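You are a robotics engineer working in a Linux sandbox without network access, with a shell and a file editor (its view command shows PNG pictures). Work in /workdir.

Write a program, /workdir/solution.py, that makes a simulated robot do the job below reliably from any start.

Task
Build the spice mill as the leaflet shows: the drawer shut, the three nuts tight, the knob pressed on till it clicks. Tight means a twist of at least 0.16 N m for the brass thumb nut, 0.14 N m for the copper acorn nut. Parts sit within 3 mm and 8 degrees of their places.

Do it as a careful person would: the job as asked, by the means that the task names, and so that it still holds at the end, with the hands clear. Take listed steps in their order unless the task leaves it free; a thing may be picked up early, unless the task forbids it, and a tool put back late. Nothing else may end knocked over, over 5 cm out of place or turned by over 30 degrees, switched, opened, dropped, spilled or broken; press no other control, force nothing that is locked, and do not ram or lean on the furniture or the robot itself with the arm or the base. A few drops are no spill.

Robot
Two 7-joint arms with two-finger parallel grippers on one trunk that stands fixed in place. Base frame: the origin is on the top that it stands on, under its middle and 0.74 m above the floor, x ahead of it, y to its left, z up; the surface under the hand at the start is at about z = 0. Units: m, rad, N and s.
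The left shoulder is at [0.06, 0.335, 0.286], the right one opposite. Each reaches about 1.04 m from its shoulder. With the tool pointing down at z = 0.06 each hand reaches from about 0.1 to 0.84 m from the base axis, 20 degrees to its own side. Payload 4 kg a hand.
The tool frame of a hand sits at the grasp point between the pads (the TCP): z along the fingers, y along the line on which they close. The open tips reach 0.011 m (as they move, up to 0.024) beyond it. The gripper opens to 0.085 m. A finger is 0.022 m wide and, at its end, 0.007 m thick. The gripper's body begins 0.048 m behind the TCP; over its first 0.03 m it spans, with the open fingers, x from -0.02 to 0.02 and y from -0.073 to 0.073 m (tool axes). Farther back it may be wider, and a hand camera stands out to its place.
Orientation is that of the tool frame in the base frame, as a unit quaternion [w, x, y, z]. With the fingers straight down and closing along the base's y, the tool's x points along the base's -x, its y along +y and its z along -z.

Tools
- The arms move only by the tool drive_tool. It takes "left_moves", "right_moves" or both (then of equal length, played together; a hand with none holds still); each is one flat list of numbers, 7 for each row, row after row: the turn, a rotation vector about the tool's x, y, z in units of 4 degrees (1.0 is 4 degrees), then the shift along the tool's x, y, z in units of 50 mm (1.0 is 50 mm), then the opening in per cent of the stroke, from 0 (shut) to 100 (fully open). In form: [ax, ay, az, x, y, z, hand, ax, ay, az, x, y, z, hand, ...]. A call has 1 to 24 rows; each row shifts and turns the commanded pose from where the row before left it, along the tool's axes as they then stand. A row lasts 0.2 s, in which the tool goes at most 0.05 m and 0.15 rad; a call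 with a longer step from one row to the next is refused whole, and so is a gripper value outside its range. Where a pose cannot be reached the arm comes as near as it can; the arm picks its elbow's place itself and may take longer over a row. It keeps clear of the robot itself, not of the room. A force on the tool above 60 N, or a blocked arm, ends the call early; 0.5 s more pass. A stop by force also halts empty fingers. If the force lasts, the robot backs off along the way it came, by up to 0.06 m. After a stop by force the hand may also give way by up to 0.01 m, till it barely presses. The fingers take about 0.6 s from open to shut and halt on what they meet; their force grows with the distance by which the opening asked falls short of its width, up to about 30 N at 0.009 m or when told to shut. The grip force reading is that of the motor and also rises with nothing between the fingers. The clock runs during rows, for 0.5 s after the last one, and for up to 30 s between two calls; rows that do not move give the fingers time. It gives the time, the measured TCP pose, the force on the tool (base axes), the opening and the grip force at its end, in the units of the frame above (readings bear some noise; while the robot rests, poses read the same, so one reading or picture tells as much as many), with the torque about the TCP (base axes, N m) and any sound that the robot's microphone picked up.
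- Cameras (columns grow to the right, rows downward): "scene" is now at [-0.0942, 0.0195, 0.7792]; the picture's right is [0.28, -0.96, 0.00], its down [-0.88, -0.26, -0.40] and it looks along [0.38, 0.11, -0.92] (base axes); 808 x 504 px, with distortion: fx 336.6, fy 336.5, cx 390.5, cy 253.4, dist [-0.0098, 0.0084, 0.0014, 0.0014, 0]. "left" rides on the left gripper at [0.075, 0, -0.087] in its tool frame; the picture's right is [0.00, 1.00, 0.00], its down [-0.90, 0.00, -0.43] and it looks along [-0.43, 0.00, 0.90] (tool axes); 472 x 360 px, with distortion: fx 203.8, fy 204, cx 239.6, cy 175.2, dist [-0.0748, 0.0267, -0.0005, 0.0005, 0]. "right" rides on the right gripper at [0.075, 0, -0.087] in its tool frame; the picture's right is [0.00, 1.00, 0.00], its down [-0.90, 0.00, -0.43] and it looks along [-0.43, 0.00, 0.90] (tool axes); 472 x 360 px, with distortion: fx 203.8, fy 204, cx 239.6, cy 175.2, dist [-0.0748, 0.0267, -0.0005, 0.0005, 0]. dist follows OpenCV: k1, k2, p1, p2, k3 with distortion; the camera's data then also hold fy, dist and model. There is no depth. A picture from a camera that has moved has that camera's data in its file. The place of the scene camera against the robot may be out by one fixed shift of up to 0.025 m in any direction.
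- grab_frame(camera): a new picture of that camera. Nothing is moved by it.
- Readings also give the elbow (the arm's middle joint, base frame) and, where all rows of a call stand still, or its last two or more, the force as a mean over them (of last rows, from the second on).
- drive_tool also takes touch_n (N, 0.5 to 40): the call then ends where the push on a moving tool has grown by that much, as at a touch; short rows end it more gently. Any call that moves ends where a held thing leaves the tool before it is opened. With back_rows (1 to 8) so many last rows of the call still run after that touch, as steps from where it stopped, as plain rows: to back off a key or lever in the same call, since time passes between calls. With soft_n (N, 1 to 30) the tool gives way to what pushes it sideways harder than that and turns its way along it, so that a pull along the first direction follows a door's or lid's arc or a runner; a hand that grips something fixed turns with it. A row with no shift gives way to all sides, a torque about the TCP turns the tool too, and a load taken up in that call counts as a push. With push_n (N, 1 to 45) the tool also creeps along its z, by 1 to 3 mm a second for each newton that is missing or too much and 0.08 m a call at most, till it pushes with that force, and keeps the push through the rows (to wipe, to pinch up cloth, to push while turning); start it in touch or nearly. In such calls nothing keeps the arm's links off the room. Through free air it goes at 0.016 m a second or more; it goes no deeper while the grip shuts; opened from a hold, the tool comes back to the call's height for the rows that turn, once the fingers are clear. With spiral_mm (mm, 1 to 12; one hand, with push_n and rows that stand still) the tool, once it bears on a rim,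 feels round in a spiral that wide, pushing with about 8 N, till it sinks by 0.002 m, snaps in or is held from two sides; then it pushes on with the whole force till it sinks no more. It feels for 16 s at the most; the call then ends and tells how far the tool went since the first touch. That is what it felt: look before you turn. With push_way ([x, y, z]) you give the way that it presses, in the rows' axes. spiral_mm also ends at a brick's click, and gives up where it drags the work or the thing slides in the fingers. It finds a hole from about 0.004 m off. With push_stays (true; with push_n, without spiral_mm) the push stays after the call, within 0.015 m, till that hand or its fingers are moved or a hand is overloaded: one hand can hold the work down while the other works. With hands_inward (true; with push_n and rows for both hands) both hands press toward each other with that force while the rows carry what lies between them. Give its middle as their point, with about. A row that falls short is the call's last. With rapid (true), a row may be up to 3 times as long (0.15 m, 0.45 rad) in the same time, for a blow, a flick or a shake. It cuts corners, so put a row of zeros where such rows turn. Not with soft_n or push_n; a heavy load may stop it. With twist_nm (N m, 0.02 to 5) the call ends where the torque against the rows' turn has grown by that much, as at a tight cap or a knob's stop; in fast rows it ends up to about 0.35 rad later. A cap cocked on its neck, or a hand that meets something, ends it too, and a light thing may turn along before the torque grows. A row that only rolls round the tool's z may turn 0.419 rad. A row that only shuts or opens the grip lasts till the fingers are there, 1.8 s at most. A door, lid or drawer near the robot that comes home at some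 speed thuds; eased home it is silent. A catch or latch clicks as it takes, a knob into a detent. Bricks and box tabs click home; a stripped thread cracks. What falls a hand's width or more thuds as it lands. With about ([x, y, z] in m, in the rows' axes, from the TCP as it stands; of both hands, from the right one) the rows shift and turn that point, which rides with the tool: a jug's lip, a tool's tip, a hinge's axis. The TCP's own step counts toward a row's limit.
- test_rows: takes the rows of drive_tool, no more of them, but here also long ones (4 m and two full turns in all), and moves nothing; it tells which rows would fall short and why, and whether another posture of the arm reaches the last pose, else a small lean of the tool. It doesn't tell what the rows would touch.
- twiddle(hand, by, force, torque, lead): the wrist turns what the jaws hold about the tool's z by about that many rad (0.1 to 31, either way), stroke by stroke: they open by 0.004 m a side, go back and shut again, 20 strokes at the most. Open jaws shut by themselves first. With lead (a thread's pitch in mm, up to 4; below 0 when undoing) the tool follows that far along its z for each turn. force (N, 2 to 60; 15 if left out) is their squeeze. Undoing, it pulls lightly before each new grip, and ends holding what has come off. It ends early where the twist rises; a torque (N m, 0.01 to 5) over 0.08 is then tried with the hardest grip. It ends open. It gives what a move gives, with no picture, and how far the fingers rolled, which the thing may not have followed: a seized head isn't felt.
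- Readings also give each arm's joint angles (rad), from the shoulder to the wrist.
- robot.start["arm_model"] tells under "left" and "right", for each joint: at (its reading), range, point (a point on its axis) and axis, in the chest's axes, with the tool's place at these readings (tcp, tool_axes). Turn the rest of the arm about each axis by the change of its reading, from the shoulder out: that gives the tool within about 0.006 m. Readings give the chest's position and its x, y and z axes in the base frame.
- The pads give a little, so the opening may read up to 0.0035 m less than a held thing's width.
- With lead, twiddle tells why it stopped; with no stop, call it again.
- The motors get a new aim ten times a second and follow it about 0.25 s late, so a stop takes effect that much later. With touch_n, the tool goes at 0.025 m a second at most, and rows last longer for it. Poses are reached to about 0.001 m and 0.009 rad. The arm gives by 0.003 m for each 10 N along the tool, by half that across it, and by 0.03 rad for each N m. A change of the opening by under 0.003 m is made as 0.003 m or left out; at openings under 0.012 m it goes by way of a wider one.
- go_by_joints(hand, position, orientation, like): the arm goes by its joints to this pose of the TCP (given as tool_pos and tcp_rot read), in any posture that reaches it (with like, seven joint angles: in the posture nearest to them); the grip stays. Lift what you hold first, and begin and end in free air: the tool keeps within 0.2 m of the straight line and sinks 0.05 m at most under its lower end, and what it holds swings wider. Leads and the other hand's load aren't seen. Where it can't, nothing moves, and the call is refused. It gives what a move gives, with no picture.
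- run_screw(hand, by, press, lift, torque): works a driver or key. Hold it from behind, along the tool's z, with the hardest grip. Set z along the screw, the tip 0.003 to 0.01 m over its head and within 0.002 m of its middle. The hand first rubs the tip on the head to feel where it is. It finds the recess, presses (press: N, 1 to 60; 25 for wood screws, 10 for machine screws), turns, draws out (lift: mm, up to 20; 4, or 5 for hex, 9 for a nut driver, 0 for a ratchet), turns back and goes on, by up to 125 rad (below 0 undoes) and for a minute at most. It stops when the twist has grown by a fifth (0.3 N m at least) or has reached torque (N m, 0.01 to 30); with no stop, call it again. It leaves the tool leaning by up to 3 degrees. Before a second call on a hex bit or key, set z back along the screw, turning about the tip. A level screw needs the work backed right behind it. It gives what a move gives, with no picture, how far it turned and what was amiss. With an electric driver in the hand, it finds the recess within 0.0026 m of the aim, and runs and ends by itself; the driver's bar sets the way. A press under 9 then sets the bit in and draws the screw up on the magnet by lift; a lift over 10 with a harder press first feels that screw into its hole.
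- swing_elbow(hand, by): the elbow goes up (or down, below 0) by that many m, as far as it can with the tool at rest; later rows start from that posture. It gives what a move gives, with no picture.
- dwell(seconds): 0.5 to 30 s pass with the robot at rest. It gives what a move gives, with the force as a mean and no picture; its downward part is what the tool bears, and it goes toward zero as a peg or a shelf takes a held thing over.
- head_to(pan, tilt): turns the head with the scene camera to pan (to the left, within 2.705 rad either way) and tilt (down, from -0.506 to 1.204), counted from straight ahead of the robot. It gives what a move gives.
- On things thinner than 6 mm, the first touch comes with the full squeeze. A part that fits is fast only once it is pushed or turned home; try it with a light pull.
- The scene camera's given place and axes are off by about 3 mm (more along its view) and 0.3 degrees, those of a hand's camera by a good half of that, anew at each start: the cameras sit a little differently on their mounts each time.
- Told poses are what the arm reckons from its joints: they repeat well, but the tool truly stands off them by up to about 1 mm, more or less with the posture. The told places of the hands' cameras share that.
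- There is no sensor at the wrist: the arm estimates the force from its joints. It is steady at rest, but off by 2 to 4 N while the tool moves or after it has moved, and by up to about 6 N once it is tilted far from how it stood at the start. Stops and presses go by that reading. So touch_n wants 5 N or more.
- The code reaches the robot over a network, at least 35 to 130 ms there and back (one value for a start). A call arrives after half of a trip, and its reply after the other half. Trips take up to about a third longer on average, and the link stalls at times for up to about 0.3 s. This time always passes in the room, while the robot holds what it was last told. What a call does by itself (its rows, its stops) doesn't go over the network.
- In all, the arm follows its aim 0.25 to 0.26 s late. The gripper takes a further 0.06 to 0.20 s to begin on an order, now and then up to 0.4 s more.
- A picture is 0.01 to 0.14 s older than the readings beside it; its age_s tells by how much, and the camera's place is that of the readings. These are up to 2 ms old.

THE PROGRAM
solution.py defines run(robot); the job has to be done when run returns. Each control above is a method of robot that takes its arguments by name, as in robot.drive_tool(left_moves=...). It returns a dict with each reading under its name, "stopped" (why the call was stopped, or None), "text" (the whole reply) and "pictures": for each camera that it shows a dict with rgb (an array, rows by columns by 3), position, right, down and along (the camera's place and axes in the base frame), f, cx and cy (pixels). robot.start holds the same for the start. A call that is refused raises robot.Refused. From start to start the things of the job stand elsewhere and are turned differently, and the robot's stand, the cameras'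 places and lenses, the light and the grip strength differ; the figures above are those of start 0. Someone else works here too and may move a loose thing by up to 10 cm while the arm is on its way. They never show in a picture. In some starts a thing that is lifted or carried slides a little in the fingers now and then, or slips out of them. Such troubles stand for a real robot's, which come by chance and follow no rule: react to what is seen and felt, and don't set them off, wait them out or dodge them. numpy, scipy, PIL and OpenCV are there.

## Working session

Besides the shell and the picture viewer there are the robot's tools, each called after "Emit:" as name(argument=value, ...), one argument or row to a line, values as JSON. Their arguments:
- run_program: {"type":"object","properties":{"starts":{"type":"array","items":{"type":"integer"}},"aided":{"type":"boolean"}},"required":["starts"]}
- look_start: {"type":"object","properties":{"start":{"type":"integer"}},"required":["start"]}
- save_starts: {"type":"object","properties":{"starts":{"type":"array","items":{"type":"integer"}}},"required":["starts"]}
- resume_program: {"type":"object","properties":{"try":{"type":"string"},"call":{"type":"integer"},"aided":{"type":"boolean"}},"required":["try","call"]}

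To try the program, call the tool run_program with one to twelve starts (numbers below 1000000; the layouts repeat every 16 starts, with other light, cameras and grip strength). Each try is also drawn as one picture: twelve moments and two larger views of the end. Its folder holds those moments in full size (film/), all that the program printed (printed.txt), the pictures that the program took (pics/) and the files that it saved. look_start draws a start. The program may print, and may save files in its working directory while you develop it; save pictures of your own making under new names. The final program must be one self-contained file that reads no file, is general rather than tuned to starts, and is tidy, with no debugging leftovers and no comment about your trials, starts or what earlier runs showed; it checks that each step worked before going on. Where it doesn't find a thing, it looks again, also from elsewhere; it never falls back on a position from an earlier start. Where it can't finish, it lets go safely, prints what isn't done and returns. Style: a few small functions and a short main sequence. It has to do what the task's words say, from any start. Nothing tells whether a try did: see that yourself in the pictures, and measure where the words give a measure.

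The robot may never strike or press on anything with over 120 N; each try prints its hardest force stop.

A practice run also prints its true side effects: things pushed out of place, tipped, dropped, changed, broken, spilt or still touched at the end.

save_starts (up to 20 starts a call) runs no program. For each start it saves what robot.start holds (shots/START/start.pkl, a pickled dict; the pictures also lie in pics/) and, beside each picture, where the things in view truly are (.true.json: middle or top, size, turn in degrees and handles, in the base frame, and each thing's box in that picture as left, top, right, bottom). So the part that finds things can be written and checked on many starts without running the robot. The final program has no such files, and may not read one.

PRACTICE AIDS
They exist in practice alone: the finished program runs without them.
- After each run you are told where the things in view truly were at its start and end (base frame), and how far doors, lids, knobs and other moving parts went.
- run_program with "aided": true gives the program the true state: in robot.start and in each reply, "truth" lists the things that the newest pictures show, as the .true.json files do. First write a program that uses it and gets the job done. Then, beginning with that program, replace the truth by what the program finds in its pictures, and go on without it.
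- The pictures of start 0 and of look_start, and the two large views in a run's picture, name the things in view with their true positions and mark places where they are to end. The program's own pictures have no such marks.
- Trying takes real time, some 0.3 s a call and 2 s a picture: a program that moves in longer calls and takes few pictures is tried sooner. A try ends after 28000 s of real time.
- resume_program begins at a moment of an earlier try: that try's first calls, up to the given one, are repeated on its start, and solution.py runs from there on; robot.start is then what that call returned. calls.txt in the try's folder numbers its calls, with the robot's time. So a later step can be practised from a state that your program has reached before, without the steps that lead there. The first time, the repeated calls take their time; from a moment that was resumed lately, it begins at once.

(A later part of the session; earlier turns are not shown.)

Emit:
run_program(
  starts=[18,20,21,25,32,33,35,38,39,40,43,45],
)

```text
start 18: the program ran to its end; ended at 1639 s after 787 calls; force stops 0; side effects: none; picture: runs/028_start18/film.png
truly, at the start (base frame, m): wooden mill box middle [0.446, 0.103, 0.064], turned -94.0 degrees; small wooden drawer middle [0.386, 0.381, 0.02], turned 112.0 degrees; steel burr spindle middle [0.169, 0.135, 0.01], turned 23.0 degrees; iron burr ring middle [0.199, 0.265, 0.011], turned -99.0 degrees; brass hopper middle [0.219, 0.441, 0.019], turned -170.0 degrees; brass bridge bar middle [0.319, -0.087, 0.022], turned -95.0 degrees; copper pillar middle [0.232, 0.194, 0.02], turned 163.0 degrees; copper pillar middle [0.192, 0.136, 0.02], turned 149.0 degrees; steel crank middle [0.351, -0.24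, 0.012], turned 55.0 degrees; brass thumb nut middle [0.274, -0.005, 0.008], turned -79.0 degrees; brass thumb nut middle [0.146, -0.164, 0.008], turned -64.0 degrees; copper acorn nut middle [0.188, -0.057, 0.012], turned -136.0 degrees; black crank knob middle [0.231, -0.233, 0.016], turned -148.0 degrees; wooden parts board middle [0.366, -0.104, 0.011], turned -95.0 degrees; leaflet middle [0.627, 0.101, 0.133], turned -95.0 degrees
truly, at the end (base frame, m): wooden mill box middle [0.441, 0.062, 0.064], turned -107.0 degrees; small wooden drawer middle [0.424, 0.067, 0.028], turned -107.0 degrees; steel burr spindle middle [0.441, 0.061, 0.102], turned 68.0 degrees; iron burr ring middle [0.441, 0.062, 0.071], turned 27.0 degrees; brass hopper middle [0.441, 0.062, 0.094], turned 45.0 degrees; brass bridge bar middle [0.441, 0.062, 0.117], turned -107.0 degrees; copper pillar middle [0.427, 0.014, 0.092], turned 163.0 degrees; copper pillar middle [0.456, 0.11, 0.092], turned 166.0 degrees; steel crank middle [0.431, 0.026, 0.154], turned -107.0 degrees; brass thumb nut middle [0.427, 0.014, 0.128], turned 32.0 degrees; brass thumb nut middle [0.456, 0.11, 0.128], turned 44.0 degrees; copper acorn nut middle [0.441, 0.06, 0.164], turned 2.0 degrees; black crank knob middle [0.421, -0.009, 0.167], turned -117.0 degrees

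start 20: the program ran to its end; ended at 2775 s after 1233 calls; force stops 0; side effects: none; picture: runs/028_start20/film.png
truly, at the start (base frame, m): wooden mill box middle [0.213, -0.017, 0.064], turned -168.0 degrees; small wooden drawer middle [0.371, 0.27, 0.02], turned -76.0 degrees; steel burr spindle middle [0.297, 0.019, 0.047], turned -127.0 degrees; iron burr ring middle [0.167, 0.311, 0.011], turned 100.0 degrees; brass hopper middle [0.394, 0.437, 0.019], turned -4.0 degrees; brass bridge bar middle [0.36, -0.202, 0.022], turned -92.0 degrees; copper pillar middle [0.474, 0.183, 0.02], turned -101.0 degrees; copper pillar middle [0.247, 0.117, 0.02], turned 68.0 degrees; steel crank middle [0.489, -0.01, 0.012], turned 41.0 degrees; brass thumb nut middle [0.263, -0.289, 0.008], turned 109.0 degrees; brass thumb nut middle [0.348, 0.139, 0.008], turned -51.0 degrees; copper acorn nut middle [0.384, 0.024, 0.012], turned -102.0 degrees; black crank knob middle [0.189, -0.21, 0.016], turned -10.0 degrees; leaflet middle [0.662, 0.064, 0.133], turned -97.0 degrees; wooden parts board middle [0.408, -0.216, 0.011], turned -92.0 degrees
truly, at the end (base frame, m): wooden mill box middle [0.314, 0.005, 0.064], turned 133.0 degrees; small wooden drawer middle [0.326, 0.018, 0.028], turned 133.0 degrees; steel burr spindle middle [0.313, 0.006, 0.102], turned 36.0 degrees; iron burr ring middle [0.314, 0.005, 0.071], turned -177.0 degrees; brass hopper middle [0.314, 0.004, 0.094], turned 2.0 degrees; brass bridge bar middle [0.313, 0.005, 0.117], turned -46.0 degrees; copper pillar middle [0.347, -0.031, 0.092], turned -122.0 degrees; copper pillar middle [0.28, 0.041, 0.092], turned 119.0 degrees; steel crank middle [0.288, 0.033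, 0.153], turned 132.0 degrees; brass thumb nut middle [0.348, -0.031, 0.128], turned -175.0 degrees; brass thumb nut middle [0.279, 0.041, 0.128], turned 21.0 degrees; copper acorn nut middle [0.312, 0.006, 0.164], turned -86.0 degrees; black crank knob middle [0.264, 0.06, 0.166], turned 25.0 degrees
[161] drawer in and shut: the drawer slipped out of the fingers
[378] burr ring in: the ring is no longer where it was
[779] second thumb nut tight: the thumb nut did not come tight
[1166] crank still along the box: the crank is not to be seen

start 21: the program ran to its end; ended at 1932 s after 896 calls; force stops 0; side effects: none; picture: runs/028_start21/film.png
truly, at the start (base frame, m): wooden mill box middle [0.413, 0.093, 0.064], turned -151.0 degrees; small wooden drawer middle [0.454, 0.39, 0.02], turned -103.0 degrees; steel burr spindle middle [0.459, -0.184, 0.01], turned -94.0 degrees; iron burr ring middle [0.524, 0.296, 0.011], turned 171.0 degrees; brass hopper middle [0.304, 0.268, 0.019], turned 123.0 degrees; brass bridge bar middle [0.35, -0.093, 0.022], turned -100.0 degrees; copper pillar middle [0.303, 0.154, 0.02], turned -127.0 degrees; copper pillar middle [0.202, 0.162, 0.02], turned -102.0 degrees; steel crank middle [0.264, -0.113, 0.012], turned 13.0 degrees; brass thumb nut middle [0.288, 0.083, 0.008], turned -122.0 degrees; brass thumb nut middle [0.169, 0.104, 0.008], turned -87.0 degrees; copper acorn nut middle [0.248, -0.267, 0.012], turned 148.0 degrees; black crank knob middle [0.573, -0.171, 0.016], turned -55.0 degrees; leaflet middle [0.654, 0.139, 0.133], turned -100.0 degrees; wooden parts board middle [0.395, -0.114, 0.011], turned -100.0 degrees
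truly, at the end (base frame, m): wooden mill box middle [0.418, 0.075, 0.064], turned 164.0 degrees; steel burr spindle middle [0.417, 0.074, 0.102], turned 156.0 degrees; iron burr ring middle [0.417, 0.074, 0.071], turned -77.0 degrees; brass hopper middle [0.417, 0.075, 0.094], turned 71.0 degrees; brass bridge bar middle [0.417, 0.074, 0.117], turned -16.0 degrees; copper pillar middle [0.369, 0.087, 0.092], turned 167.0 degrees; steel crank middle [0.382, 0.085, 0.154], turned 161.0 degrees; brass thumb nut middle [0.37, 0.088, 0.128], turned -49.0 degrees; brass thumb nut middle [0.466, 0.061, 0.128], turned -56.0 degrees; copper acorn nut middle [0.416, 0.074, 0.164], turned 88.0 degrees; black crank knob middle [0.348, 0.097, 0.167], turned -4.0 degrees
[648] acorn nut on: the acorn nut is no longer where it was

start 25: the program ran to its end; ended at 1803 s after 875 calls; force stops 0; side effects: none; picture: runs/028_start25/film.png
truly, at the start (base frame, m): wooden mill box middle [0.391, -0.123, 0.064], turned 33.0 degrees; small wooden drawer middle [0.163, -0.07, 0.02], turned 30.0 degrees; steel burr spindle middle [0.538, -0.366, 0.014], turned -23.0 degrees; iron burr ring middle [0.17, 0.079, 0.011], turned 129.0 degrees; brass hopper middle [0.401, 0.188, 0.019], turned -80.0 degrees; brass bridge bar middle [0.416, -0.288, 0.022], turned -75.0 degrees; copper pillar middle [0.216, 0.296, 0.02], turned 161.0 degrees; copper pillar middle [0.523, -0.148, 0.02], turned 104.0 degrees; steel crank middle [0.446, -0.497, 0.012], turned 34.0 degrees; brass thumb nut middle [0.398, 0.031, 0.008], turned 68.0 degrees; brass thumb nut middle [0.253, -0.039, 0.008], turned 74.0 degrees; copper acorn nut middle [0.304, -0.249, 0.012],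 turned -165.0 degrees; black crank knob middle [0.635, -0.357, 0.016], turned 89.0 degrees; wooden parts board middle [0.466, -0.288, 0.011], turned -75.0 degrees; leaflet middle [0.663, -0.013, 0.133], turned -76.0 degrees
truly, at the end (base frame, m): wooden mill box middle [0.386, 0.041, 0.064], turned 25.0 degrees; small wooden drawer middle [0.393, 0.025, 0.028], turned 25.0 degrees; steel burr spindle middle [0.386, 0.042, 0.102], turned -161.0 degrees; iron burr ring middle [0.385, 0.042, 0.071], turned 84.0 degrees; brass hopper middle [0.386, 0.042, 0.094], turned -68.0 degrees; brass bridge bar middle [0.385, 0.042, 0.117], turned 25.0 degrees; copper pillar middle [0.341, 0.021, 0.092], turned 113.0 degrees; copper pillar middle [0.431, 0.063, 0.092], turned 101.0 degrees; steel crank middle [0.419, 0.058, 0.154], turned 26.0 degrees; brass thumb nut middle [0.341, 0.021, 0.128], turned 130.0 degrees; brass thumb nut middle [0.431, 0.063, 0.128], turned 162.0 degrees; copper acorn nut middle [0.386, 0.042, 0.164], turned 113.0 degrees; black crank knob middle [0.451, 0.073, 0.167], turned 129.0 degrees
[117] drawer in and shut: the drawer is no longer where it was

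start 32: the program ran to its end; ended at 2544 s after 1184 calls; force stops 0; side effects: none; picture: runs/028_start32/film.png
truly, at the start (base frame, m): wooden mill box middle [0.382, 0.169, 0.064], turned 175.0 degrees; small wooden drawer middle [0.221, 0.357, 0.02], turned 176.0 degrees; steel burr spindle middle [0.068, -0.123, 0.01], turned 100.0 degrees; iron burr ring middle [0.35, 0.447, 0.011], turned -83.0 degrees; brass hopper middle [0.245, 0.482, 0.019], turned 17.0 degrees; brass bridge bar middle [0.295, 0.012, 0.022], turned -101.0 degrees; copper pillar middle [0.183, 0.258, 0.02], turned -112.0 degrees; copper pillar middle [0.402, 0.309, 0.02], turned -139.0 degrees; steel crank middle [0.218, -0.18, 0.012], turned -147.0 degrees; brass thumb nut middle [0.072, 0.231, 0.008], turned 101.0 degrees; brass thumb nut middle [0.21, -0.035, 0.008], turned -53.0 degrees; copper acorn nut middle [0.265, 0.182, 0.012], turned 17.0 degrees; black crank knob middle [0.179, 0.202, 0.016], turned -153.0 degrees; wooden parts board middle [0.34, -0.01, 0.011], turned -101.0 degrees; leaflet middle [0.607, 0.212, 0.133], turned -89.0 degrees
truly, at the end (base frame, m): wooden mill box middle [0.495, -0.082, 0.064], turned -31.0 degrees; small wooden drawer middle [0.485, -0.097, 0.028], turned -31.0 degrees; steel burr spindle middle [0.495, -0.082, 0.102], turned 53.0 degrees; iron burr ring middle [0.495, -0.082, 0.071], turned 68.0 degrees; brass hopper middle [0.495, -0.081, 0.094], turned 133.0 degrees; brass bridge bar middle [0.495, -0.082, 0.117], turned -31.0 degrees; copper pillar middle [0.452, -0.057, 0.092], turned 61.0 degrees; steel crank middle [0.526, -0.101, 0.154], turned -31.0 degrees; brass thumb nut middle [0.538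, -0.107, 0.128], turned -105.0 degrees; brass thumb nut middle [0.452, -0.056, 0.128], turned 35.0 degrees; copper acorn nut middle [0.495, -0.082, 0.164], turned -8.0 degrees; black crank knob middle [0.557, -0.119, 0.167], turned 177.0 degrees
[91] drawer in and shut: the drawer is no longer where it was
[291] spindle in: the spindle did not go on
[570] second pillar on: the pillar slipped out of the fingers

start 33: the program ran to its end; ended at 1808 s after 846 calls; force stops 0; side effects: none; picture: runs/028_start33/film.png
truly, at the start (base frame, m): wooden mill box middle [0.439, -0.025, 0.064], turned 11.0 degrees; small wooden drawer middle [0.188, -0.008, 0.02], turned -169.0 degrees; steel burr spindle middle [0.251, -0.255, 0.018], turned -72.0 degrees; iron burr ring middle [0.204, 0.158, 0.011], turned -70.0 degrees; brass hopper middle [0.493, 0.146, 0.019], turned 122.0 degrees; brass bridge bar middle [0.405, -0.278, 0.022], turned -87.0 degrees; copper pillar middle [0.296, 0.017, 0.02], turned 94.0 degrees; copper pillar middle [0.336, -0.064, 0.02], turned -116.0 degrees; steel crank middle [0.523, -0.188, 0.012], turned 109.0 degrees; brass thumb nut middle [0.322, 0.118, 0.008], turned 54.0 degrees; brass thumb nut middle [0.234, -0.232, 0.008], turned 16.0 degrees; copper acorn nut middle [0.144, -0.481, 0.012], turned -83.0 degrees; black crank knob middle [0.327, -0.158, 0.016], turned 106.0 degrees; leaflet middle [0.664, -0.086, 0.133], turned -88.0 degrees; wooden parts board middle [0.454, -0.289, 0.011], turned -87.0 degrees
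truly, at the end (base frame, m): wooden mill box middle [0.459, -0.042, 0.064], turned -151.0 degrees; small wooden drawer middle [0.45, -0.027, 0.028], turned -151.0 degrees; steel burr spindle middle [0.459, -0.042, 0.102], turned -156.0 degrees; iron burr ring middle [0.459, -0.042, 0.071], turned -103.0 degrees; brass hopper middle [0.459, -0.042, 0.094], turned 106.0 degrees; brass bridge bar middle [0.459, -0.042, 0.117], turned -151.0 degrees; copper pillar middle [0.415, -0.067, 0.092], turned 0.0 degrees; copper pillar middle [0.503, -0.018, 0.092], turned 50.0 degrees; steel crank middle [0.427, -0.061, 0.154], turned -150.0 degrees; brass thumb nut middle [0.415, -0.067, 0.128], turned 78.0 degrees; brass thumb nut middle [0.503, -0.018, 0.128], turned 118.0 degrees; copper acorn nut middle [0.458, -0.043, 0.164], turned 91.0 degrees; black crank knob middle [0.395, -0.079, 0.167], turned 118.0 degrees

start 35: the program ran to its end; ended at 1147 s after 659 calls; force stops 0; side effects: none; picture: runs/028_start35/film.png
truly, at the start (base frame, m): wooden mill box middle [0.433, 0.034, 0.064], turned -177.0 degrees; small wooden drawer middle [0.261, 0.149, 0.02], turned -154.0 degrees; steel burr spindle middle [0.198, -0.02, 0.01], turned 43.0 degrees; iron burr ring middle [0.226, 0.022, 0.011], turned 74.0 degrees; brass hopper middle [0.24, 0.328, 0.019], turned -145.0 degrees; brass bridge bar middle [0.4, -0.144, 0.022], turned -82.0 degrees; copper pillar middle [0.368, 0.323, 0.02], turned 118.0 degrees; copper pillar middle [0.452, 0.279, 0.02], turned -104.0 degrees; steel crank middle [0.414, 0.13, 0.012], turned -168.0 degrees; brass thumb nut middle [0.267, -0.33, 0.008], turned -175.0 degrees; brass thumb nut middle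 [0.216, -0.231, 0.008], turned -13.0 degrees; copper acorn nut middle [0.463, -0.366, 0.012], turned -33.0 degrees; black crank knob middle [0.117, -0.25, 0.016], turned 83.0 degrees; wooden parts board middle [0.449, -0.149, 0.011], turned -82.0 degrees; leaflet middle [0.623, 0.029, 0.133], turned -79.0 degrees
truly, at the end (base frame, m): wooden mill box middle [0.321, -0.023, 0.064], turned -150.0 degrees; small wooden drawer middle [0.312, -0.008, 0.028], turned -150.0 degrees; steel burr spindle middle [0.321, -0.023, 0.102], turned -176.0 degrees; iron burr ring middle [0.322, -0.023, 0.071], turned 108.0 degrees; brass hopper middle [0.191, 0.378, 0.019], turned -145.0 degrees; brass bridge bar middle [0.122, 0.138, 0.004], turned -79.0 degrees; copper pillar middle [0.368, 0.323, 0.02], turned 118.0 degrees; copper pillar middle [0.452, 0.279, 0.02], turned -104.0 degrees; steel crank middle [0.414, 0.13, 0.012], turned -168.0 degrees; brass thumb nut middle [0.267, -0.33, 0.008], turned -175.0 degrees; brass thumb nut middle [0.216, -0.231, 0.008], turned -13.0 degrees; copper acorn nut middle [0.463, -0.366, 0.012], turned -33.0 degrees; black crank knob middle [0.117, -0.25, 0.016], turned 83.0 degrees
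[393] hopper on: the hopper is no longer where it was
[462] hopper on: the right arm was held up on its way
[508] hopper on: the right arm was held up on its way
[555] hopper on: the right arm was held up on its way
[602] hopper on: the right arm was held up on its way
[649] hopper on: the right arm was held up on its way
[649] Not done: hopper on, first pillar on, second pillar on, bridge on, first thumb nut on, first thumb nut tight, second thumb nut on, second thumb nut tight, crank

start 38: the program ran to its end; ended at 1851 s after 861 calls; force stops 0; side effects: none; picture: runs/028_start38/film.png
truly, at the start (base frame, m): wooden mill box middle [0.279, -0.032, 0.064], turned -66.0 degrees; small wooden drawer middle [0.325, 0.198, 0.02], turned 150.0 degrees; steel burr spindle middle [0.352, -0.124, 0.013], turned -175.0 degrees; iron burr ring middle [0.141, 0.144, 0.011], turned -145.0 degrees; brass hopper middle [0.435, 0.395, 0.019], turned 148.0 degrees; brass bridge bar middle [0.413, -0.098, 0.022], turned -78.0 degrees; copper pillar middle [0.305, 0.306, 0.02], turned -56.0 degrees; copper pillar middle [0.406, 0.053, 0.02], turned 98.0 degrees; steel crank middle [0.45, 0.125, 0.012], turned -112.0 degrees; brass thumb nut middle [0.661, -0.287, 0.008], turned 36.0 degrees; brass thumb nut middle [0.332, 0.104, 0.008], turned -165.0 degrees; copper acorn nut middle [0.471, -0.263, 0.012], turned 27.0 degrees; black crank knob middle [0.2, -0.259, 0.016], turned 118.0 degrees; leaflet middle [0.615, 0.143, 0.133], turned -81.0 degrees; wooden parts board middle [0.463, -0.101, 0.011], turned -78.0 degrees
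truly, at the end (base frame, m): wooden mill box middle [0.295, -0.068, 0.064], turned 14.0 degrees; small wooden drawer middle [0.298, -0.085, 0.028], turned 14.0 degrees; steel burr spindle middle [0.295, -0.068, 0.102], turned -83.0 degrees; iron burr ring middle [0.295, -0.068, 0.071], turned -178.0 degrees; brass hopper middle [0.295, -0.068, 0.094], turned -12.0 degrees; brass bridge bar middle [0.294, -0.068, 0.117], turned -166.0 degrees; copper pillar middle [0.343, -0.055, 0.092], turned -116.0 degrees; copper pillar middle [0.246, -0.08, 0.092], turned 149.0 degrees; steel crank middle [0.33, -0.059, 0.154], turned 13.0 degrees; brass thumb nut middle [0.246, -0.08, 0.128], turned 133.0 degrees; brass thumb nut middle [0.343, -0.056, 0.128], turned -133.0 degrees; copper acorn nut middle [0.295, -0.067, 0.164], turned -65.0 degrees; black crank knob middle [0.366, -0.051, 0.167], turned 153.0 degrees

start 39: the program ran to its end; ended at 1713 s after 832 calls; force stops 0; side effects: none; picture: runs/028_start39/film.png
truly, at the start (base frame, m): wooden mill box middle [0.298, 0.217, 0.064], turned -22.0 degrees; small wooden drawer middle [0.339, 0.361, 0.02], turned 79.0 degrees; steel burr spindle middle [0.4, 0.148, 0.01], turned -89.0 degrees; iron burr ring middle [0.527, 0.256, 0.011], turned -120.0 degrees; brass hopper middle [0.214, 0.548, 0.019], turned -96.0 degrees; brass bridge bar middle [0.385, -0.005, 0.022], turned -97.0 degrees; copper pillar middle [0.494, 0.194, 0.02], turned 51.0 degrees; copper pillar middle [0.53, 0.349, 0.02], turned 179.0 degrees; steel crank middle [0.292, 0.057, 0.012], turned -160.0 degrees; brass thumb nut middle [0.459, 0.253, 0.008], turned 124.0 degrees; brass thumb nut middle [0.221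, -0.106, 0.008], turned 164.0 degrees; copper acorn nut middle [0.272, -0.112, 0.012], turned -85.0 degrees; black crank knob middle [0.423, -0.152, 0.016], turned 98.0 degrees; wooden parts board middle [0.432, -0.023, 0.011], turned -97.0 degrees; leaflet middle [0.672, 0.146, 0.133], turned -95.0 degrees
truly, at the end (base frame, m): wooden mill box middle [0.296, 0.123, 0.064], turned -15.0 degrees; small wooden drawer middle [0.292, 0.106, 0.028], turned -15.0 degrees; steel burr spindle middle [0.297, 0.124, 0.102], turned 67.0 degrees; iron burr ring middle [0.297, 0.124, 0.071], turned 125.0 degrees; brass hopper middle [0.297, 0.125, 0.094], turned 166.0 degrees; brass bridge bar middle [0.296, 0.124, 0.117], turned -15.0 degrees; copper pillar middle [0.249, 0.137, 0.092], turned 159.0 degrees; copper pillar middle [0.344, 0.111, 0.092], turned 118.0 degrees; steel crank middle [0.331, 0.114, 0.154], turned -16.0 degrees; brass thumb nut middle [0.248, 0.137, 0.128], turned -162.0 degrees; brass thumb nut middle [0.345, 0.111, 0.128], turned -144.0 degrees; copper acorn nut middle [0.297, 0.124, 0.164], turned 154.0 degrees; black crank knob middle [0.366, 0.103, 0.167], turned 133.0 degrees

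start 40: the program ran to its end; ended at 2182 s after 1184 calls; force stops 0; side effects: none; picture: runs/028_start40/film.png
truly, at the start (base frame, m): wooden mill box middle [0.193, 0.281, 0.064], turned -172.0 degrees; small wooden drawer middle [0.253, 0.461, 0.02], turned 135.0 degrees; steel burr spindle middle [0.218, 0.141, 0.01], turned 34.0 degrees; iron burr ring middle [0.403, 0.481, 0.011], turned -63.0 degrees; brass hopper middle [0.212, 0.668, 0.019], turned -60.0 degrees; brass bridge bar middle [0.337, 0.041, 0.022], turned -84.0 degrees; copper pillar middle [0.359, 0.566, 0.02], turned -166.0 degrees; copper pillar middle [0.422, 0.235, 0.02], turned -144.0 degrees; steel crank middle [0.247, 0.165, 0.012], turned 142.0 degrees; brass thumb nut middle [0.34, 0.268, 0.008], turned 174.0 degrees; brass thumb nut middle [0.388, 0.306, 0.008], turned 133.0 degrees; copper acorn nut middle [0.187, 0.012, 0.012], turned -75.0 degrees; black crank knob middle [0.083, 0.181, 0.016], turned -41.0 degrees; wooden parts board middle [0.386, 0.034, 0.011], turned -84.0 degrees; leaflet middle [0.589, 0.33, 0.133], turned -82.0 degrees
truly, at the end (base frame, m): wooden mill box middle [0.464, -0.122, 0.064], turned 15.0 degrees; small wooden drawer middle [0.469, -0.139, 0.028], turned 15.0 degrees; steel burr spindle middle [0.464, -0.121, 0.102], turned 59.0 degrees; iron burr ring middle [0.464, -0.121, 0.071], turned 132.0 degrees; brass hopper middle [0.463, -0.121, 0.094], turned 8.0 degrees; brass bridge bar middle [0.337, 0.041, 0.022], turned -84.0 degrees; copper pillar middle [0.512, -0.108, 0.092], turned -9.0 degrees; copper pillar middle [0.371, -0.043, 0.016], turned -63.0 degrees; steel crank middle [0.247, 0.165,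 0.012], turned 142.0 degrees; brass thumb nut middle [0.34, 0.268, 0.008], turned 174.0 degrees; brass thumb nut middle [0.388, 0.306, 0.008], turned 133.0 degrees; copper acorn nut middle [0.187, 0.012, 0.012], turned -75.0 degrees; black crank knob middle [0.083, 0.181, 0.016], turned -41.0 degrees
[199] spindle in: the spindle did not go on
[439] burr ring in: the ring did not go on
[611] burr ring in: the ring did not go on
[789] second pillar on: the pillar slipped out of the fingers
[870] second pillar on: the pillar slipped out of the fingers
[929] second pillar on: the pillar cannot be gripped where it lies
[988] second pillar on: the pillar cannot be gripped where it lies
[1047] second pillar on: the pillar cannot be gripped where it lies
[1176] second pillar on: the pillar cannot be gripped where it lies
[1176] Not done: second pillar on, bridge on, first thumb nut on, first thumb nut tight, second thumb nut on, second thumb nut tight, crank on, acorn nut on, acorn nut

start 43: the program ran to its end; ended at 1919 s after 909 calls; force stops 0; side effects: none; picture: runs/028_start43/film.png
truly, at the start (base frame, m): wooden mill box middle [0.487, -0.007, 0.064], turned 171.0 degrees; small wooden drawer middle [0.269, -0.109, 0.02], turned 162.0 degrees; steel burr spindle middle [0.653, -0.07, 0.01], turned 94.0 degrees; iron burr ring middle [0.157, 0.086, 0.011], turned -26.0 degrees; brass hopper middle [0.39, 0.222, 0.019], turned 1.0 degrees; brass bridge bar middle [0.63, 0.188, 0.022], turned -11.0 degrees; copper pillar middle [0.411, 0.138, 0.02], turned 99.0 degrees; copper pillar middle [0.25, 0.16, 0.02], turned 75.0 degrees; steel crank middle [0.342, 0.116, 0.012], turned 152.0 degrees; brass thumb nut middle [0.911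, 0.04, 0.008], turned 92.0 degrees; brass thumb nut middle [0.759, -0.097, 0.008], turned 60.0 degrees; copper acorn nut middle [0.659, 0.09, 0.012], turned 104.0 degrees; black crank knob middle [0.678, -0.005, 0.016], turned -163.0 degrees; leaflet middle [0.38, 0.4, 0.133], turned 10.0 degrees; wooden parts board middle [0.651, 0.233, 0.011], turned -11.0 degrees
truly, at the end (base frame, m): wooden mill box middle [0.482, -0.023, 0.064], turned 167.0 degrees; small wooden drawer middle [0.485, -0.006, 0.028], turned 167.0 degrees; steel burr spindle middle [0.482, -0.024, 0.102], turned -20.0 degrees; iron burr ring middle [0.483, -0.023, 0.071], turned 40.0 degrees; brass hopper middle [0.483, -0.023, 0.094], turned -42.0 degrees; brass bridge bar middle [0.482, -0.024, 0.117], turned -13.0 degrees; copper pillar middle [0.531, -0.035, 0.092], turned 46.0 degrees; copper pillar middle [0.433, -0.013, 0.092], turned -13.0 degrees; steel crank middle [0.447, -0.015, 0.154], turned 166.0 degrees; brass thumb nut middle [0.531, -0.035, 0.128], turned 92.0 degrees; brass thumb nut middle [0.433, -0.013, 0.128], turned 136.0 degrees; copper acorn nut middle [0.482, -0.024, 0.164], turned -98.0 degrees; black crank knob middle [0.412, -0.006, 0.167], turned -125.0 degrees
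[120] spindle in: the spindle slipped out of the fingers
[215] burr ring in: the ring slipped out of the fingers

start 45: the program ran to its end; ended at 2641 s after 1240 calls; force stops 0; side effects: none; picture: runs/028_start45/film.png
truly, at the start (base frame, m): wooden mill box middle [0.447, 0.107, 0.064], turned -90.0 degrees; small wooden drawer middle [0.289, 0.063, 0.02], turned -124.0 degrees; steel burr spindle middle [0.299, -0.251, 0.013], turned 138.0 degrees; iron burr ring middle [0.326, 0.212, 0.011], turned 83.0 degrees; brass hopper middle [0.446, 0.251, 0.019], turned 24.0 degrees; brass bridge bar middle [0.343, -0.166, 0.022], turned -86.0 degrees; copper pillar middle [0.321, -0.026, 0.02], turned -156.0 degrees; copper pillar middle [0.167, 0.102, 0.02], turned 84.0 degrees; steel crank middle [0.563, -0.242, 0.012], turned 13.0 degrees; brass thumb nut middle [0.499, -0.185, 0.008], turned -96.0 degrees; brass thumb nut middle [0.127, 0.036, 0.008], turned -5.0 degrees; copper acorn nut middle [0.181, -0.148, 0.012], turned -49.0 degrees; black crank knob middle [0.2, -0.207, 0.016], turned 120.0 degrees; wooden parts board middle [0.392, -0.176, 0.011], turned -87.0 degrees; leaflet middle [0.632, 0.013, 0.133], turned -87.0 degrees
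truly, at the end (base frame, m): wooden mill box middle [0.457, 0.001, 0.064], turned -92.0 degrees; small wooden drawer middle [0.44, 0.001, 0.028], turned -92.0 degrees; steel burr spindle middle [0.458, 0.0, 0.102], turned -8.0 degrees; iron burr ring middle [0.458, 0.0, 0.071], turned 155.0 degrees; brass hopper middle [0.458, 0.0, 0.094], turned -17.0 degrees; brass bridge bar middle [0.458, 0.001, 0.117], turned -92.0 degrees; copper pillar middle [0.459, 0.05, 0.092], turned -136.0 degrees; copper pillar middle [0.457, -0.049, 0.092], turned -90.0 degrees; steel crank middle [0.457, -0.037, 0.153], turned -92.0 degrees; brass thumb nut middle [0.457, -0.049, 0.128], turned -57.0 degrees; brass thumb nut middle [0.459, 0.051, 0.128], turned 96.0 degrees; copper acorn nut middle [0.458, -0.001, 0.164], turned 68.0 degrees; black crank knob middle [0.456, -0.073, 0.166], turned 147.0 degrees
[49] box stood ready: the spindle cannot be gripped where it lies
[102] box stood ready: the spindle cannot be gripped where it lies
[234] drawer in and shut: the drawer is no longer where it was
[335] drawer in and shut: the drawer did not go in
[872] second thumb nut tight: the thumb nut did not come tight
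```

```bash
cd /workdir && cat harness.py lg.sh why.sh && ls runs/028_start35 && ./lg.sh 028 35 385 470 200
```

```text
import pickle, time, builtins, traceback, sys
np.set_printoptions(precision=4, suppress=True, linewidth=170)
NAMES={'wooden mill box':'box','small wooden drawer':'drawer','steel burr spindle':'spindle','iron burr ring':'ring','brass hopper':'hopper','brass bridge bar':'bridge','copper pillar':'pillar','steel crank':'crank','brass thumb nut':'thumb nut','copper acorn nut':'acorn nut','black crank knob':'knob','wooden parts board':'board','leaflet':'leaflet'}
SPY=None
def log(*a):
    with open('log.txt','a') as f: builtins.print(f'[{SPY.n} {SPY.last["time"]:.0f}s p{len(SPY.pics)-1}]',*a,file=f)
def print(*a):
    log('PRINT',*a); builtins.print(f'[{SPY.n}]',*[str(x)[:150] for x in a])
class Spy:
    def __init__(s,robot):
        s.r=robot; s.start=robot.start; s.Refused=robot.Refused; s.last=robot.start; s.pics=[]; s.n=0; s.drift=0; s.bench=None; s.marks={}
    def __getattr__(s,name):
        def f(**k):
            s.n+=1
            r=getattr(s.r,name)(**k)
            if name=='grab_frame':
                p=dict(r['pictures'][k['camera']]); p.update(cam=k['camera'],n=s.n,truth=r.get('truth'),read={a:b for a,b in s.last.items() if a not in('pictures','text','truth','arm_model')},
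                    why=[x.name for x in traceback.extract_stack()][-6:-2],things=[(t.kind,t.pose.copy(),t in s.bench.mill) for t in s.bench.things],
                    loads={h.side:(h.load.kind,h.grip.copy()) for h in s.bench.hands if h.load})
                s.pics.append(p)
            elif name!='test_rows':
                s.last=r; h=k.get('hand') or ('left' if 'left_moves' in k else 'right')
                if r['stopped'] or name=='twiddle' or 'push_n' in k: log('  ',name,h,{a:b for a,b in k.items() if a in('push_n','spiral_mm','touch_n')},r[h+'_tool_pos'],r[h+'_ft_force'],r[h+'_opening'],str(r['stopped'])[:100],r.get('fingers rolled',''),r.get('strokes',''),r[h+'_joint angles'][6] if name=='twiddle' else '',r.get(f'the {h} tool went since the first touch',''))
                for l in r['text'].split('\n'):
                    if 'heard' in l: log('  ',l)
                q=r[h+'_joint angles']
                if name=='swing_elbow' or abs(q[6])>3.03 or abs(q[5])>2.03: log('   joints',name,h,q)
                if abs(q[2])>max(0.8,s.drift+0.2) and s.n>6: s.drift=abs(q[2]); log('   drift',h,q)
            return r
        return f
def versus(t):
    T=[x for x in (SPY.pics[-1]['truth'] or []) if NAMES.get(x['name'])==t.kind] if SPY.pics else []
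    if not T: return ''
    x=min(T,key=lambda x:norm(t.middle-x['centre']))
    return f"err {(1000*(t.middle-x['centre'])).round(1)}"+('' if t.shape.round else f" yaw {(heading(t.pose)-x['yaw']+90)%360-90:.1f}")+(f" tilt {tilt(t.pose):.1f}/{x['tilt']}" if x['tilt'] or tilt(t.pose)>1 else '')
_align=align
def align(things,views,*a,**k):
    c,r=_align(things,views,*a,**k); who=[x.name for x in traceback.extract_stack()[-4:-1] if x.name!='fit'][-1]
    if who not in('rate','camera_mount','find_leaflet','<listcomp>','<lambda>','fit_mill','see_crank','see_drawer','find_on_mill'):
        t=Thing(things[0].kind,c@things[0].pose)
        log('  ',who,t.kind,f'{r:.2f} moved',(1000*(t.middle-things[0].middle)).round(1),f'{np.degrees(norm(rotvec(c))):.1f}',versus(t))
    return c,r
def wrap(cls,name,show):
    f=getattr(cls,name)
    def g(self,*a,**k):
        r=f(self,*a,**k); log(' ',name,*show(self,r,*a)); return r
    setattr(cls,name,g)
wrap(Bench,'pick',lambda b,h,t,c,tools:(t.kind,h.side,f'cost {c.min():.1f} tilt {180-tilt(h.pose):.0f} w {h.opening}',place(h.pose)))
wrap(Bench,'lower',lambda b,r,h,g:(f'left {1000*r:.1f} tilt {180-tilt(h.pose):.0f}',))
wrap(Bench,'put_down',lambda b,r,h,s:(place(s),))
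wrap(Bench,'survey',lambda b,r:(len(b.loose)+len(b.mill),))
wrap(Bench,'inspect',lambda b,r,t:(t.kind,f'tilt {tilt(t.pose):.0f}',versus(t)))
_fm=Bench.fit_mill; RT=[]
def fm(*a): r=_fm(*a); RT.append(r[0]); return r
Bench.fit_mill=fm
def rt(): s=f'{max(RT):.2f}'+(f' WIDE {RT[0]:.2f}' if len(RT)>1 else ''); RT.clear(); return s
wrap(Bench,'see_mill',lambda b,r,v:(rt(),versus(b.mill[0])))
wrap(Bench,'find_on_mill',lambda b,r,s:(r.kind,(1000*(r.middle-s.middle)).round(1),versus(r)))
class G: see_crank=see_crank; see_drawer=see_drawer
wrap(G,'see_crank',lambda b,r,v:(round(r,1),versus(b.the('crank')))); see_crank=G.see_crank
wrap(G,'see_drawer',lambda b,r,v:(round(1000*r,1),versus(b.the('drawer')))); see_drawer=G.see_drawer
_init=Bench.__init__
def init(self,robot): _init(self,robot); SPY.bench=self
Bench.__init__=init
_attempt=attempt
STEPS[1]=(STEPS[1][0],Bench.survey)
def attempt(bench,name,*a):
    log('STEP',name); SPY.marks[name]=(SPY.n,[(t.kind,t.pose.tolist(),g) for g in('fixed','loose','mill','reserved') for t in getattr(bench,g)],[(h.parked,h.home,h.asked) for h in bench.hands])
    return _attempt(bench,name,*a)
_run=run
def run(robot):
    global SPY
    SPY=Spy(robot)
    try: _run(SPY)
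    except Exception: log(traceback.format_exc()); print('CRASH',traceback.format_exc()[-140:])
    finally:
        log('END cpu',time.process_time())
        pickle.dump(dict(start=SPY.start,pics=SPY.pics,marks=SPY.marks,mounts={h.side:h.mount for h in SPY.bench.hands}),open('log.pkl','wb'))
#!/bin/sh
# lg.sh run start from to  (call numbers)
awk -v a=$3 -v b=$4 '{n=substr($1,2)+0; if(n>=a&&n<=b)print}' /workdir/runs/$1_start$2/log.txt | sed "s/  */ /g; s/stopped in row//; s/the force on the tool changed.*/touch/; s/drive_tool //; s/\[ /[/g; s/'//g" | cut -c1-${5:-200}
#!/bin/sh
# why.sh run pattern lines
for f in $(ls -v /workdir/runs/$1*/log.txt); do grep -B${3:-3} "PRINT.*$2" $f | sed "s/^/$(echo $f | sed 's/.*start\([0-9]*\).*/\1/') /; s/  */ /g; s/stopped in row//; s/the force on the tool changed.*/touch/" | cut -c1-175; done
calls.txt
film
film.png
log.pkl
log.txt
pics
printed.txt
solution.py
[389 640s p55] pick hopper 0.44 moved [-0.4 0.7 0. ] 0.0 
[393 644s p56] pick hopper 0.02 moved [-0.6 -0.6 0. ] 0.0 
[393 644s p56] PRINT hopper on: the hopper is no longer where it was
[436 710s p64] survey leaflet 0.38 moved [0.2 -1.1 0. ] 0.1 
[450 749s p66] inspect hopper tilt 0 
[450 749s p66] survey 14
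[461 771s p67] pick hopper 0.48 moved [-0.3 0.5 0. ] 0.0 
[462 773s p67] PRINT hopper on: the right arm was held up on its way
```

View /workdir/runs/028_start35/film.png

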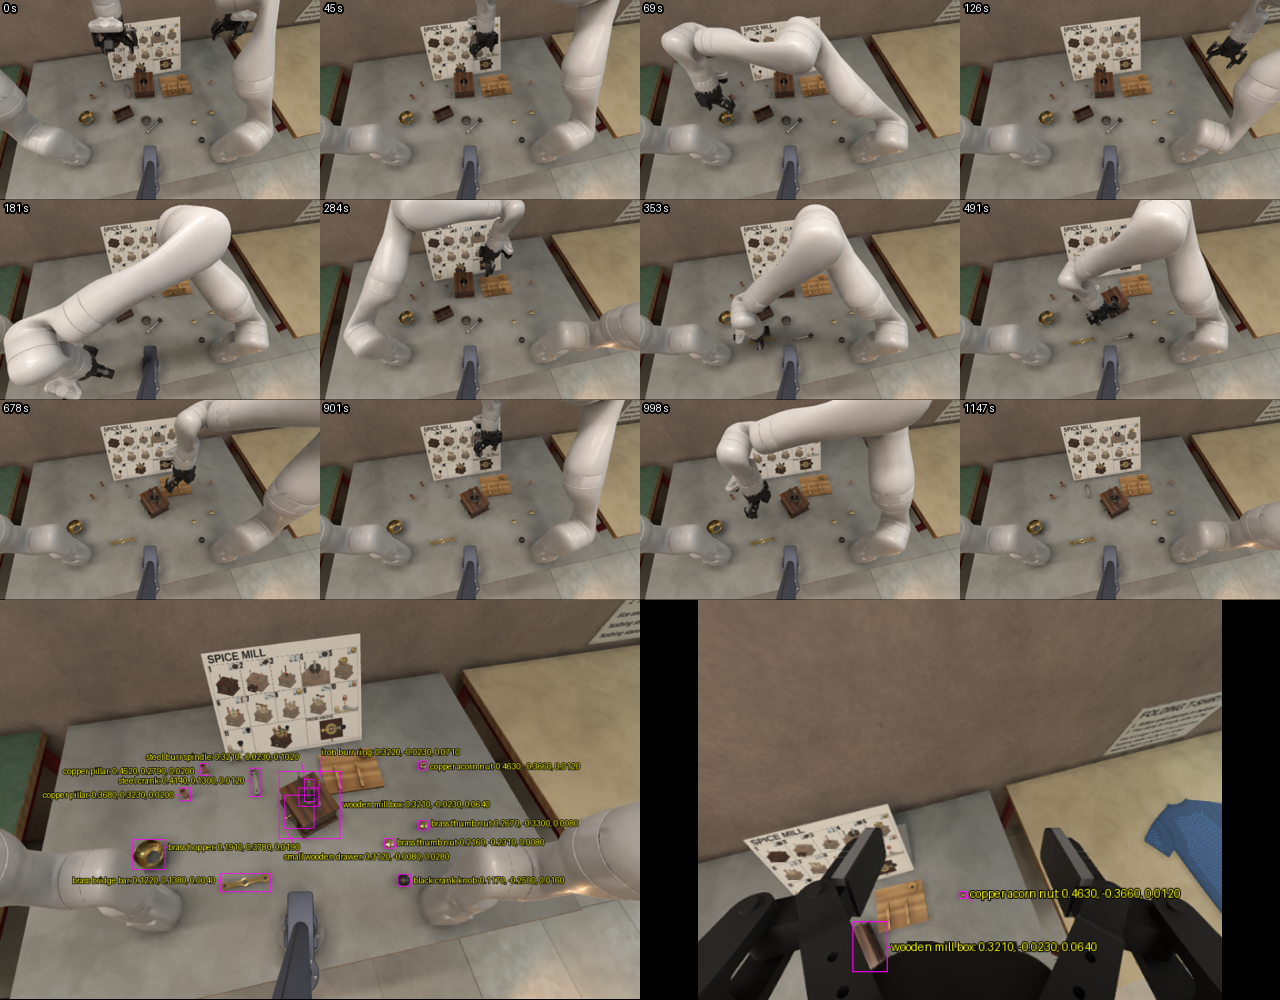

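```bash
cd /workdir && sed -n '452,466p' runs/028_start35/calls.txt | cut -c1-260; cat dv.py | head -60; cat src/b_shapes.py | sed -n '1,124p'
```

```text
452 753.8 s drive_tool
453 754.7 s drive_tool
454 756.9 s go_by_joints
455 759.0 s go_by_joints
456 759.8 s drive_tool
457 760.6 s drive_tool
458 766.0 s drive_tool
459 770.5 s drive_tool
460 771.3 s drive_tool
461 771.3 s grab_frame
462 773.2 s drive_tool
463 774.0 s drive_tool
464 774.8 s drive_tool
465 775.5 s drive_tool
466 776.4 s drive_tool
import os; os.environ["OPENBLAS_NUM_THREADS"]="1"; os.environ["OMP_NUM_THREADS"]="1"; import cv2; cv2.setNumThreads(1)
import sys,glob,pickle,time,json
for f in sorted(glob.glob('/workdir/src/[a-y]*.py')): exec(compile(open(f).read(),f,'exec'))
from vw import gam,bgr,grid,up
np.set_printoptions(precision=4,suppress=True,linewidth=170)
NAMES={'wooden mill box':'box','small wooden drawer':'drawer','steel burr spindle':'spindle','iron burr ring':'ring','brass hopper':'hopper','brass bridge bar':'bridge','copper pillar':'pillar','steel crank':'crank','brass thumb nut':'thumb nut','copper acorn nut':'acorn nut','black crank knob':'knob','wooden parts board':'board','leaflet':'leaflet'}
def tthing(t,sg=1):
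    k=NAMES[t['name']]
    if k=='leaflet': return Thing(k,shift(*t['centre'][:2])@turn('z',t['yaw'])@shift(y=-.0965))
    return Thing(k,shift(*t['centre'])@turn('z',t['yaw'])@turn('x',sg*t['tilt'])@shift(*-SHAPES[k].middle))
def draw(p,v,things,others=(),f=4,size=None,col=(0,255,0),centre=None):
    E=[expected_edges(t,v,others) for t in things]; pt=np.concatenate([e[0] for e in E]); w=np.concatenate([e[2] for e in E])
    px=v.pixels(pt); c=v.pixels(things[0].middle if centre is None else centre)
    if size is None:
        r=max(14,1.25*max(abs((px-c).real).max(),abs((px-c).imag).max())) if len(px) else 50; size=380; f=size/2/r
    M=np.float32([[f,0,size/2-f*c.real],[0,f,size/2-f*c.imag]])
    im=cv2.warpAffine(gam(bgr(p),0.75),M,(size,size),flags=cv2.INTER_CUBIC)
    for q in (px-c)*f+size/2*(1+1j): cv2.circle(im,(int(q.real*8),int(q.imag*8)),6,col,-1,cv2.LINE_AA,3)
    return im
def label(im,s): cv2.putText(im,s,(4,16),0,0.5,(0,255,255),1,cv2.LINE_AA); return im

def rpose(d,h):
    q=list(d[h+'_tcp_rot']); T=shift(*d[h+'_tool_pos']); T[:3,:3]=Rotation.from_quat(q[1:]+q[:1]).as_matrix(); return T
def shot(s):
    d=pickle.load(open(f'shots/{s}/start.pkl','rb')); P=[d['pictures'][c] for c in('scene','left','right')]; V=[View(P[0])]
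    for h,p in zip(('left','right'),P[1:]):
        v=View(p); v.pose=rpose(d,h)@camera_mount(p); V.append(v)
        blank(v,.0853,rpose(d,h))
    T={}
    for c in('scene','left','right'):
        for t in json.load(open(f'shots/{s}/pics/000_{c}.true.json'))['things']: T[t['name'],tuple(t['centre'])]=t
    return d,P,V,list(T.values())

def load(run):
    """log of a run: pictures with calibrated .view and truth Things"""
    d=pickle.load(open(f'runs/{run}/log.pkl','rb')); M=d.get('mounts') or {h:camera_mount(d['start']['pictures'][h]) for h in('left','right')}
    for p in d['pics']:
        v=p['view']=View(p); h=p['cam']
        if h!='scene':
            T=p['tool']=rpose(p['read'],h); v.pose=T@M[h]; blank(v,p['read'][h+'_opening'],T)
    return d
def truths(pics):
    T={}
    for p in pics:
        for t in p['truth'] or []:
            if t['name'] in NAMES and not any(k[0]==t['name'] and norm(np.subtract(k[1],t['centre']))<.004 for k in T): T[t['name'],tuple(t['centre'])]=t
    return [tthing(t) for t in T.values()]
SURVEYS=sorted([r[5:] for r in glob.glob('runs/02[34]_start*')],key=lambda r:int(r[9:]))

def blank(v,w,T): v.free &= v.clear_of(np.concatenate([moved(T, quads(grid)) for grid in hand_solids(w)[:4]]))
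# ---------------------------------------------------------------- shapes

CORNERS = [(1, 1), (-1, 1), (-1, -1), (1, -1)]


def loft(section, rings, x=0, y=0):
    """A solid as a grid of corners: the section scaled to each ring (half x, half y, z)."""
    return np.array([[(x + a * u, y + b * v, z) for u, v in section] for a, b, z in rings]) / 1000


def lathe(*profile, x=0, y=0):
    angles = np.arange(24) * np.pi / 12
    circle = 1.006 * np.c_[np.cos(angles), np.sin(angles)]
    return loft(circle, [(r, r, z) for r, z in profile], x, y)


def rod(radius, foot, top, x=0, y=0):
    return lathe((0, foot), (radius, foot), (radius, top), (0, top), x=x, y=y)


def block(wide, deep, foot, top, x=0, y=0, wall=0):
    """A block, or with a wall an open tray."""
    a, b = wide / 2, deep / 2
    lid = [(a - wall, b - wall, top), (a - wall, b - wall, wall), (0, 0, wall)] if wall else [(0, 0, top)]
    return loft(CORNERS, [(0, 0, foot), (a, b, foot), (a, b, top)] + lid, x, y)


def solid_edges(grid):
    """Each edge as its two ends and the normals of the two faces that meet there."""
    ahead = np.roll(grid, -1, 1)
    normal = unit(np.cross(ahead[1:] - grid[:-1], grid[1:] - ahead[:-1]))
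    return np.concatenate([np.stack([grid[1:], ahead[1:], normal, np.roll(normal, -1, 0)], 2),
                           np.stack([grid[:-1], grid[1:], normal, np.roll(normal, 1, 1)], 2)]).reshape(-1, 4, 3)


def edge_samples(solids, lines, spacing):
    """The edges cut into short stretches. Drawn lines get opposite normals, and so always show."""
    edges = [edge for grid in solids for edge in solid_edges(grid)]
    edges += [np.array([a, b, (1, 1, 1), (-1, -1, -1)]) / 1000 for line in lines for a, b in zip(line, line[1:])]
    for a, b, left, right in edges:
        count = int(np.ceil(norm(b - a) / spacing))
        for i in range(count):
            yield a + (b - a) * (i + 0.5) / count, (b - a) / count, left, right


def quads(grid):
    ahead = np.roll(grid, -1, 1)
    return np.stack([grid[:-1], ahead[:-1], ahead[1:], grid[1:]], 2).reshape(-1, 4, 3)


def surface(faces, spacing):
    """Points all over the faces."""
    points = []
    for a, b, c, d in faces:
        across, up = (2 + int(length / spacing) for length in (max(norm(b - a), norm(c - d)), norm(d - a)))
        points.append(np.linspace(np.linspace(a, b, across), np.linspace(d, c, across), up).reshape(-1, 3))
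    points = np.concatenate(points)
    return points[np.unique(np.round(points * 2 / spacing), axis=0, return_index=True)[1]]


def hidden(points, eye, triangles):
    """Which points lie behind one of the triangles, seen from the eye."""
    corners = triangles - eye
    corners = corners[np.linalg.det(corners) < -1e-13]
    weights = np.float32(points - eye) @ np.float32(inv(corners).transpose(2, 1, 0))
    return ((weights.min(0) > 0) & (weights.sum(0) > 1.006)).any(1)


class Shape:
    def __init__(self, *solids, lines=(), spacing=0.002):
        faces = np.reshape([face for grid in solids for face in quads(grid)], (-1, 4, 3))
        self.triangles = np.concatenate([faces[:, [0, 1, 2]], faces[:, [0, 2, 3]]])
        self.edges = np.array(list(edge_samples(solids, lines, 1.5 * spacing)))
        self.points = surface(faces, spacing) if solids else self.edges[:, 0]
        self.middle = (self.points.min(0) + self.points.max(0)) / 2
        self.round = len(solids) == 1 and solids[0].shape[1] > 4
        self.ends = np.array([self.points.min(0), self.points.max(0)]) * (not self.round, not self.round, 1)
        self.radius = norm(self.points - self.middle, axis=1).max()

    def outline(self, eye):
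        """Points, stretches and weights of the outlines and creases seen from the eye."""
        point, stretch, left, right = self.edges.transpose(1, 0, 2)
        shown = [((eye - point) * normal).sum(1) > 0 for normal in (left, right)]
        crease = shown[0] & shown[1] & ((left * right).sum(1) < 0.4)
        weight = (shown[0] != shown[1]) + 0.4 * crease
        keep = np.flatnonzero(weight)
        keep = keep[~hidden(point[keep], eye, self.triangles)]
        return point[keep], stretch[keep], weight[keep]


SHEET = moved(turn('x', 62), block(420, 297, 0, 2, y=150))
PILLAR_HALF = [(3.6, 0), (8.5, 0), (8.5, 2), (6, 7), (6, 11.5), (8, 19)]
OPEN_FINGER = np.array([
    [(10.76, 49.48, -25), (10.61, 49.28, 6)], [(10.7, 44.05, -25), (10.7, 44.05, 6)],
    [(6, 42.66, 10.74), (-6, 42.66, 10.74)], [(-10.71, 42.73, 5), (-10.76, 42.64, -25)],
    [(9.19, 8.26, -48), (9.05, 15.52, -48)], [(5.5, 0.77, -47.92), (8.93, 7.47, -48)],
    [(19.52, 29.68, -48.97), (19.5, 20.4, -59.88)], [(19.47, 36.7, -58), (19.49, 31.29, -64.41)],
    [(13.31, 71.26, -47.91), (13.62, 71.64, -41.67)]])
SHAPES = {
    'open hand': Shape(lines=[*OPEN_FINGER, *OPEN_FINGER * (1, -1, 1)], spacing=0.001),
    'box': Shape(block(132, 113, 0, 8), block(117, 100, 8, 62), block(127, 107, 62, 72), rod(20, 71.9, 72.1),
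                 rod(3, 72, 127, x=50), rod(3, 72, 127, x=-50)),
    'drawer': Shape(block(56, 89, 0, 32, y=11.5, wall=4), block(68, 6, 0, 39, y=-36),
                    moved(turn('x', 90), lathe((0, 39), (3, 39), (3, 47), (7, 50), (7, 53), (4, 56), (0, 56), y=20))),
    'spindle': Shape(lathe((0, 0), (2.5, 1.5), (2.5, 8), (14.6, 8), (13.1, 15), (9.2, 22.7), (5.9, 28.5), (4.6, 28.5),
                           (4.6, 97), (4.2, 106), (3, 106), (3, 111), (0, 113))),
    'ring': Shape(lathe((16.3, 0), (18.8, 0), (18.8, 11.5), (24.1, 11.5), (24.1, 22), (16.55, 22), (16.3, 0))),
    'hopper': Shape(lathe((24.5, 0), (27, 0), (27, 10), (32, 22), (35.5, 33), (35.5, 37), (33.5, 37), (30, 22),
                          (25, 10), (16.5, 9), (16.5, 7), (24.5, 7), (24.5, 0))),
    'pillar': Shape(lathe(*PILLAR_HALF, *[(r, 41 - z) for r, z in PILLAR_HALF[::-1]], (3.6, 0))),
    'bridge': Shape(*[lathe((r, 0), (10, 0), (10, 8), (r, 8), (r, 0), x=x) for x, r in ((-50, 3.7), (0, 6), (50, 3.7))],
                    block(36, 13.5, 0, 7, x=25), block(36, 13.5, 0, 7, x=-25)),
    'thumb nut': Shape(lathe((0, 9), (3, 9), (3, 0), (8, 0), (8, 4.3), (11.3, 4.3), (11.3, 12), (10.2, 14.3), (0, 15.2))),
    'crank': Shape(block(18, 18, 0, 9), block(58, 12, 0, 6, x=37), rod(9, 0, 9, x=72), rod(3, 9, 24, x=72),
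                   lines=3 * [[(3.75 * u, 3.75 * v, 9.2) for u, v in CORNERS + CORNERS[:1]]]),
    'acorn nut': Shape(lathe((0, 9), (3, 9), (3, 0), (10, 0), (10, 11.5), (9.3, 13.2), (7.7, 19), (4.5, 22.7), (0, 24))),
    'knob': Shape(lathe((0, 0), (8.2, 0), (8.2, 6.7), (11, 12.5), (13.8, 18.2), (13.8, 23), (12.3, 26.2), (7, 30), (0, 31.2))),
    'board': Shape(block(170, 140, 0, 8), block(7, 80, 8, 18, x=-45, y=-25), block(7, 80, 8, 18, x=20, y=-25),
                   rod(17, 8, 22, x=50, y=45), spacing=0.003),
    'leaflet': Shape(SHEET, spacing=0.004),
    'robot': Shape(rod(55, 0, 400, x=60, y=330), rod(55, 0, 400, x=60, y=-330), rod(50, 0, 400, x=-10), spacing=0.005),
}
```

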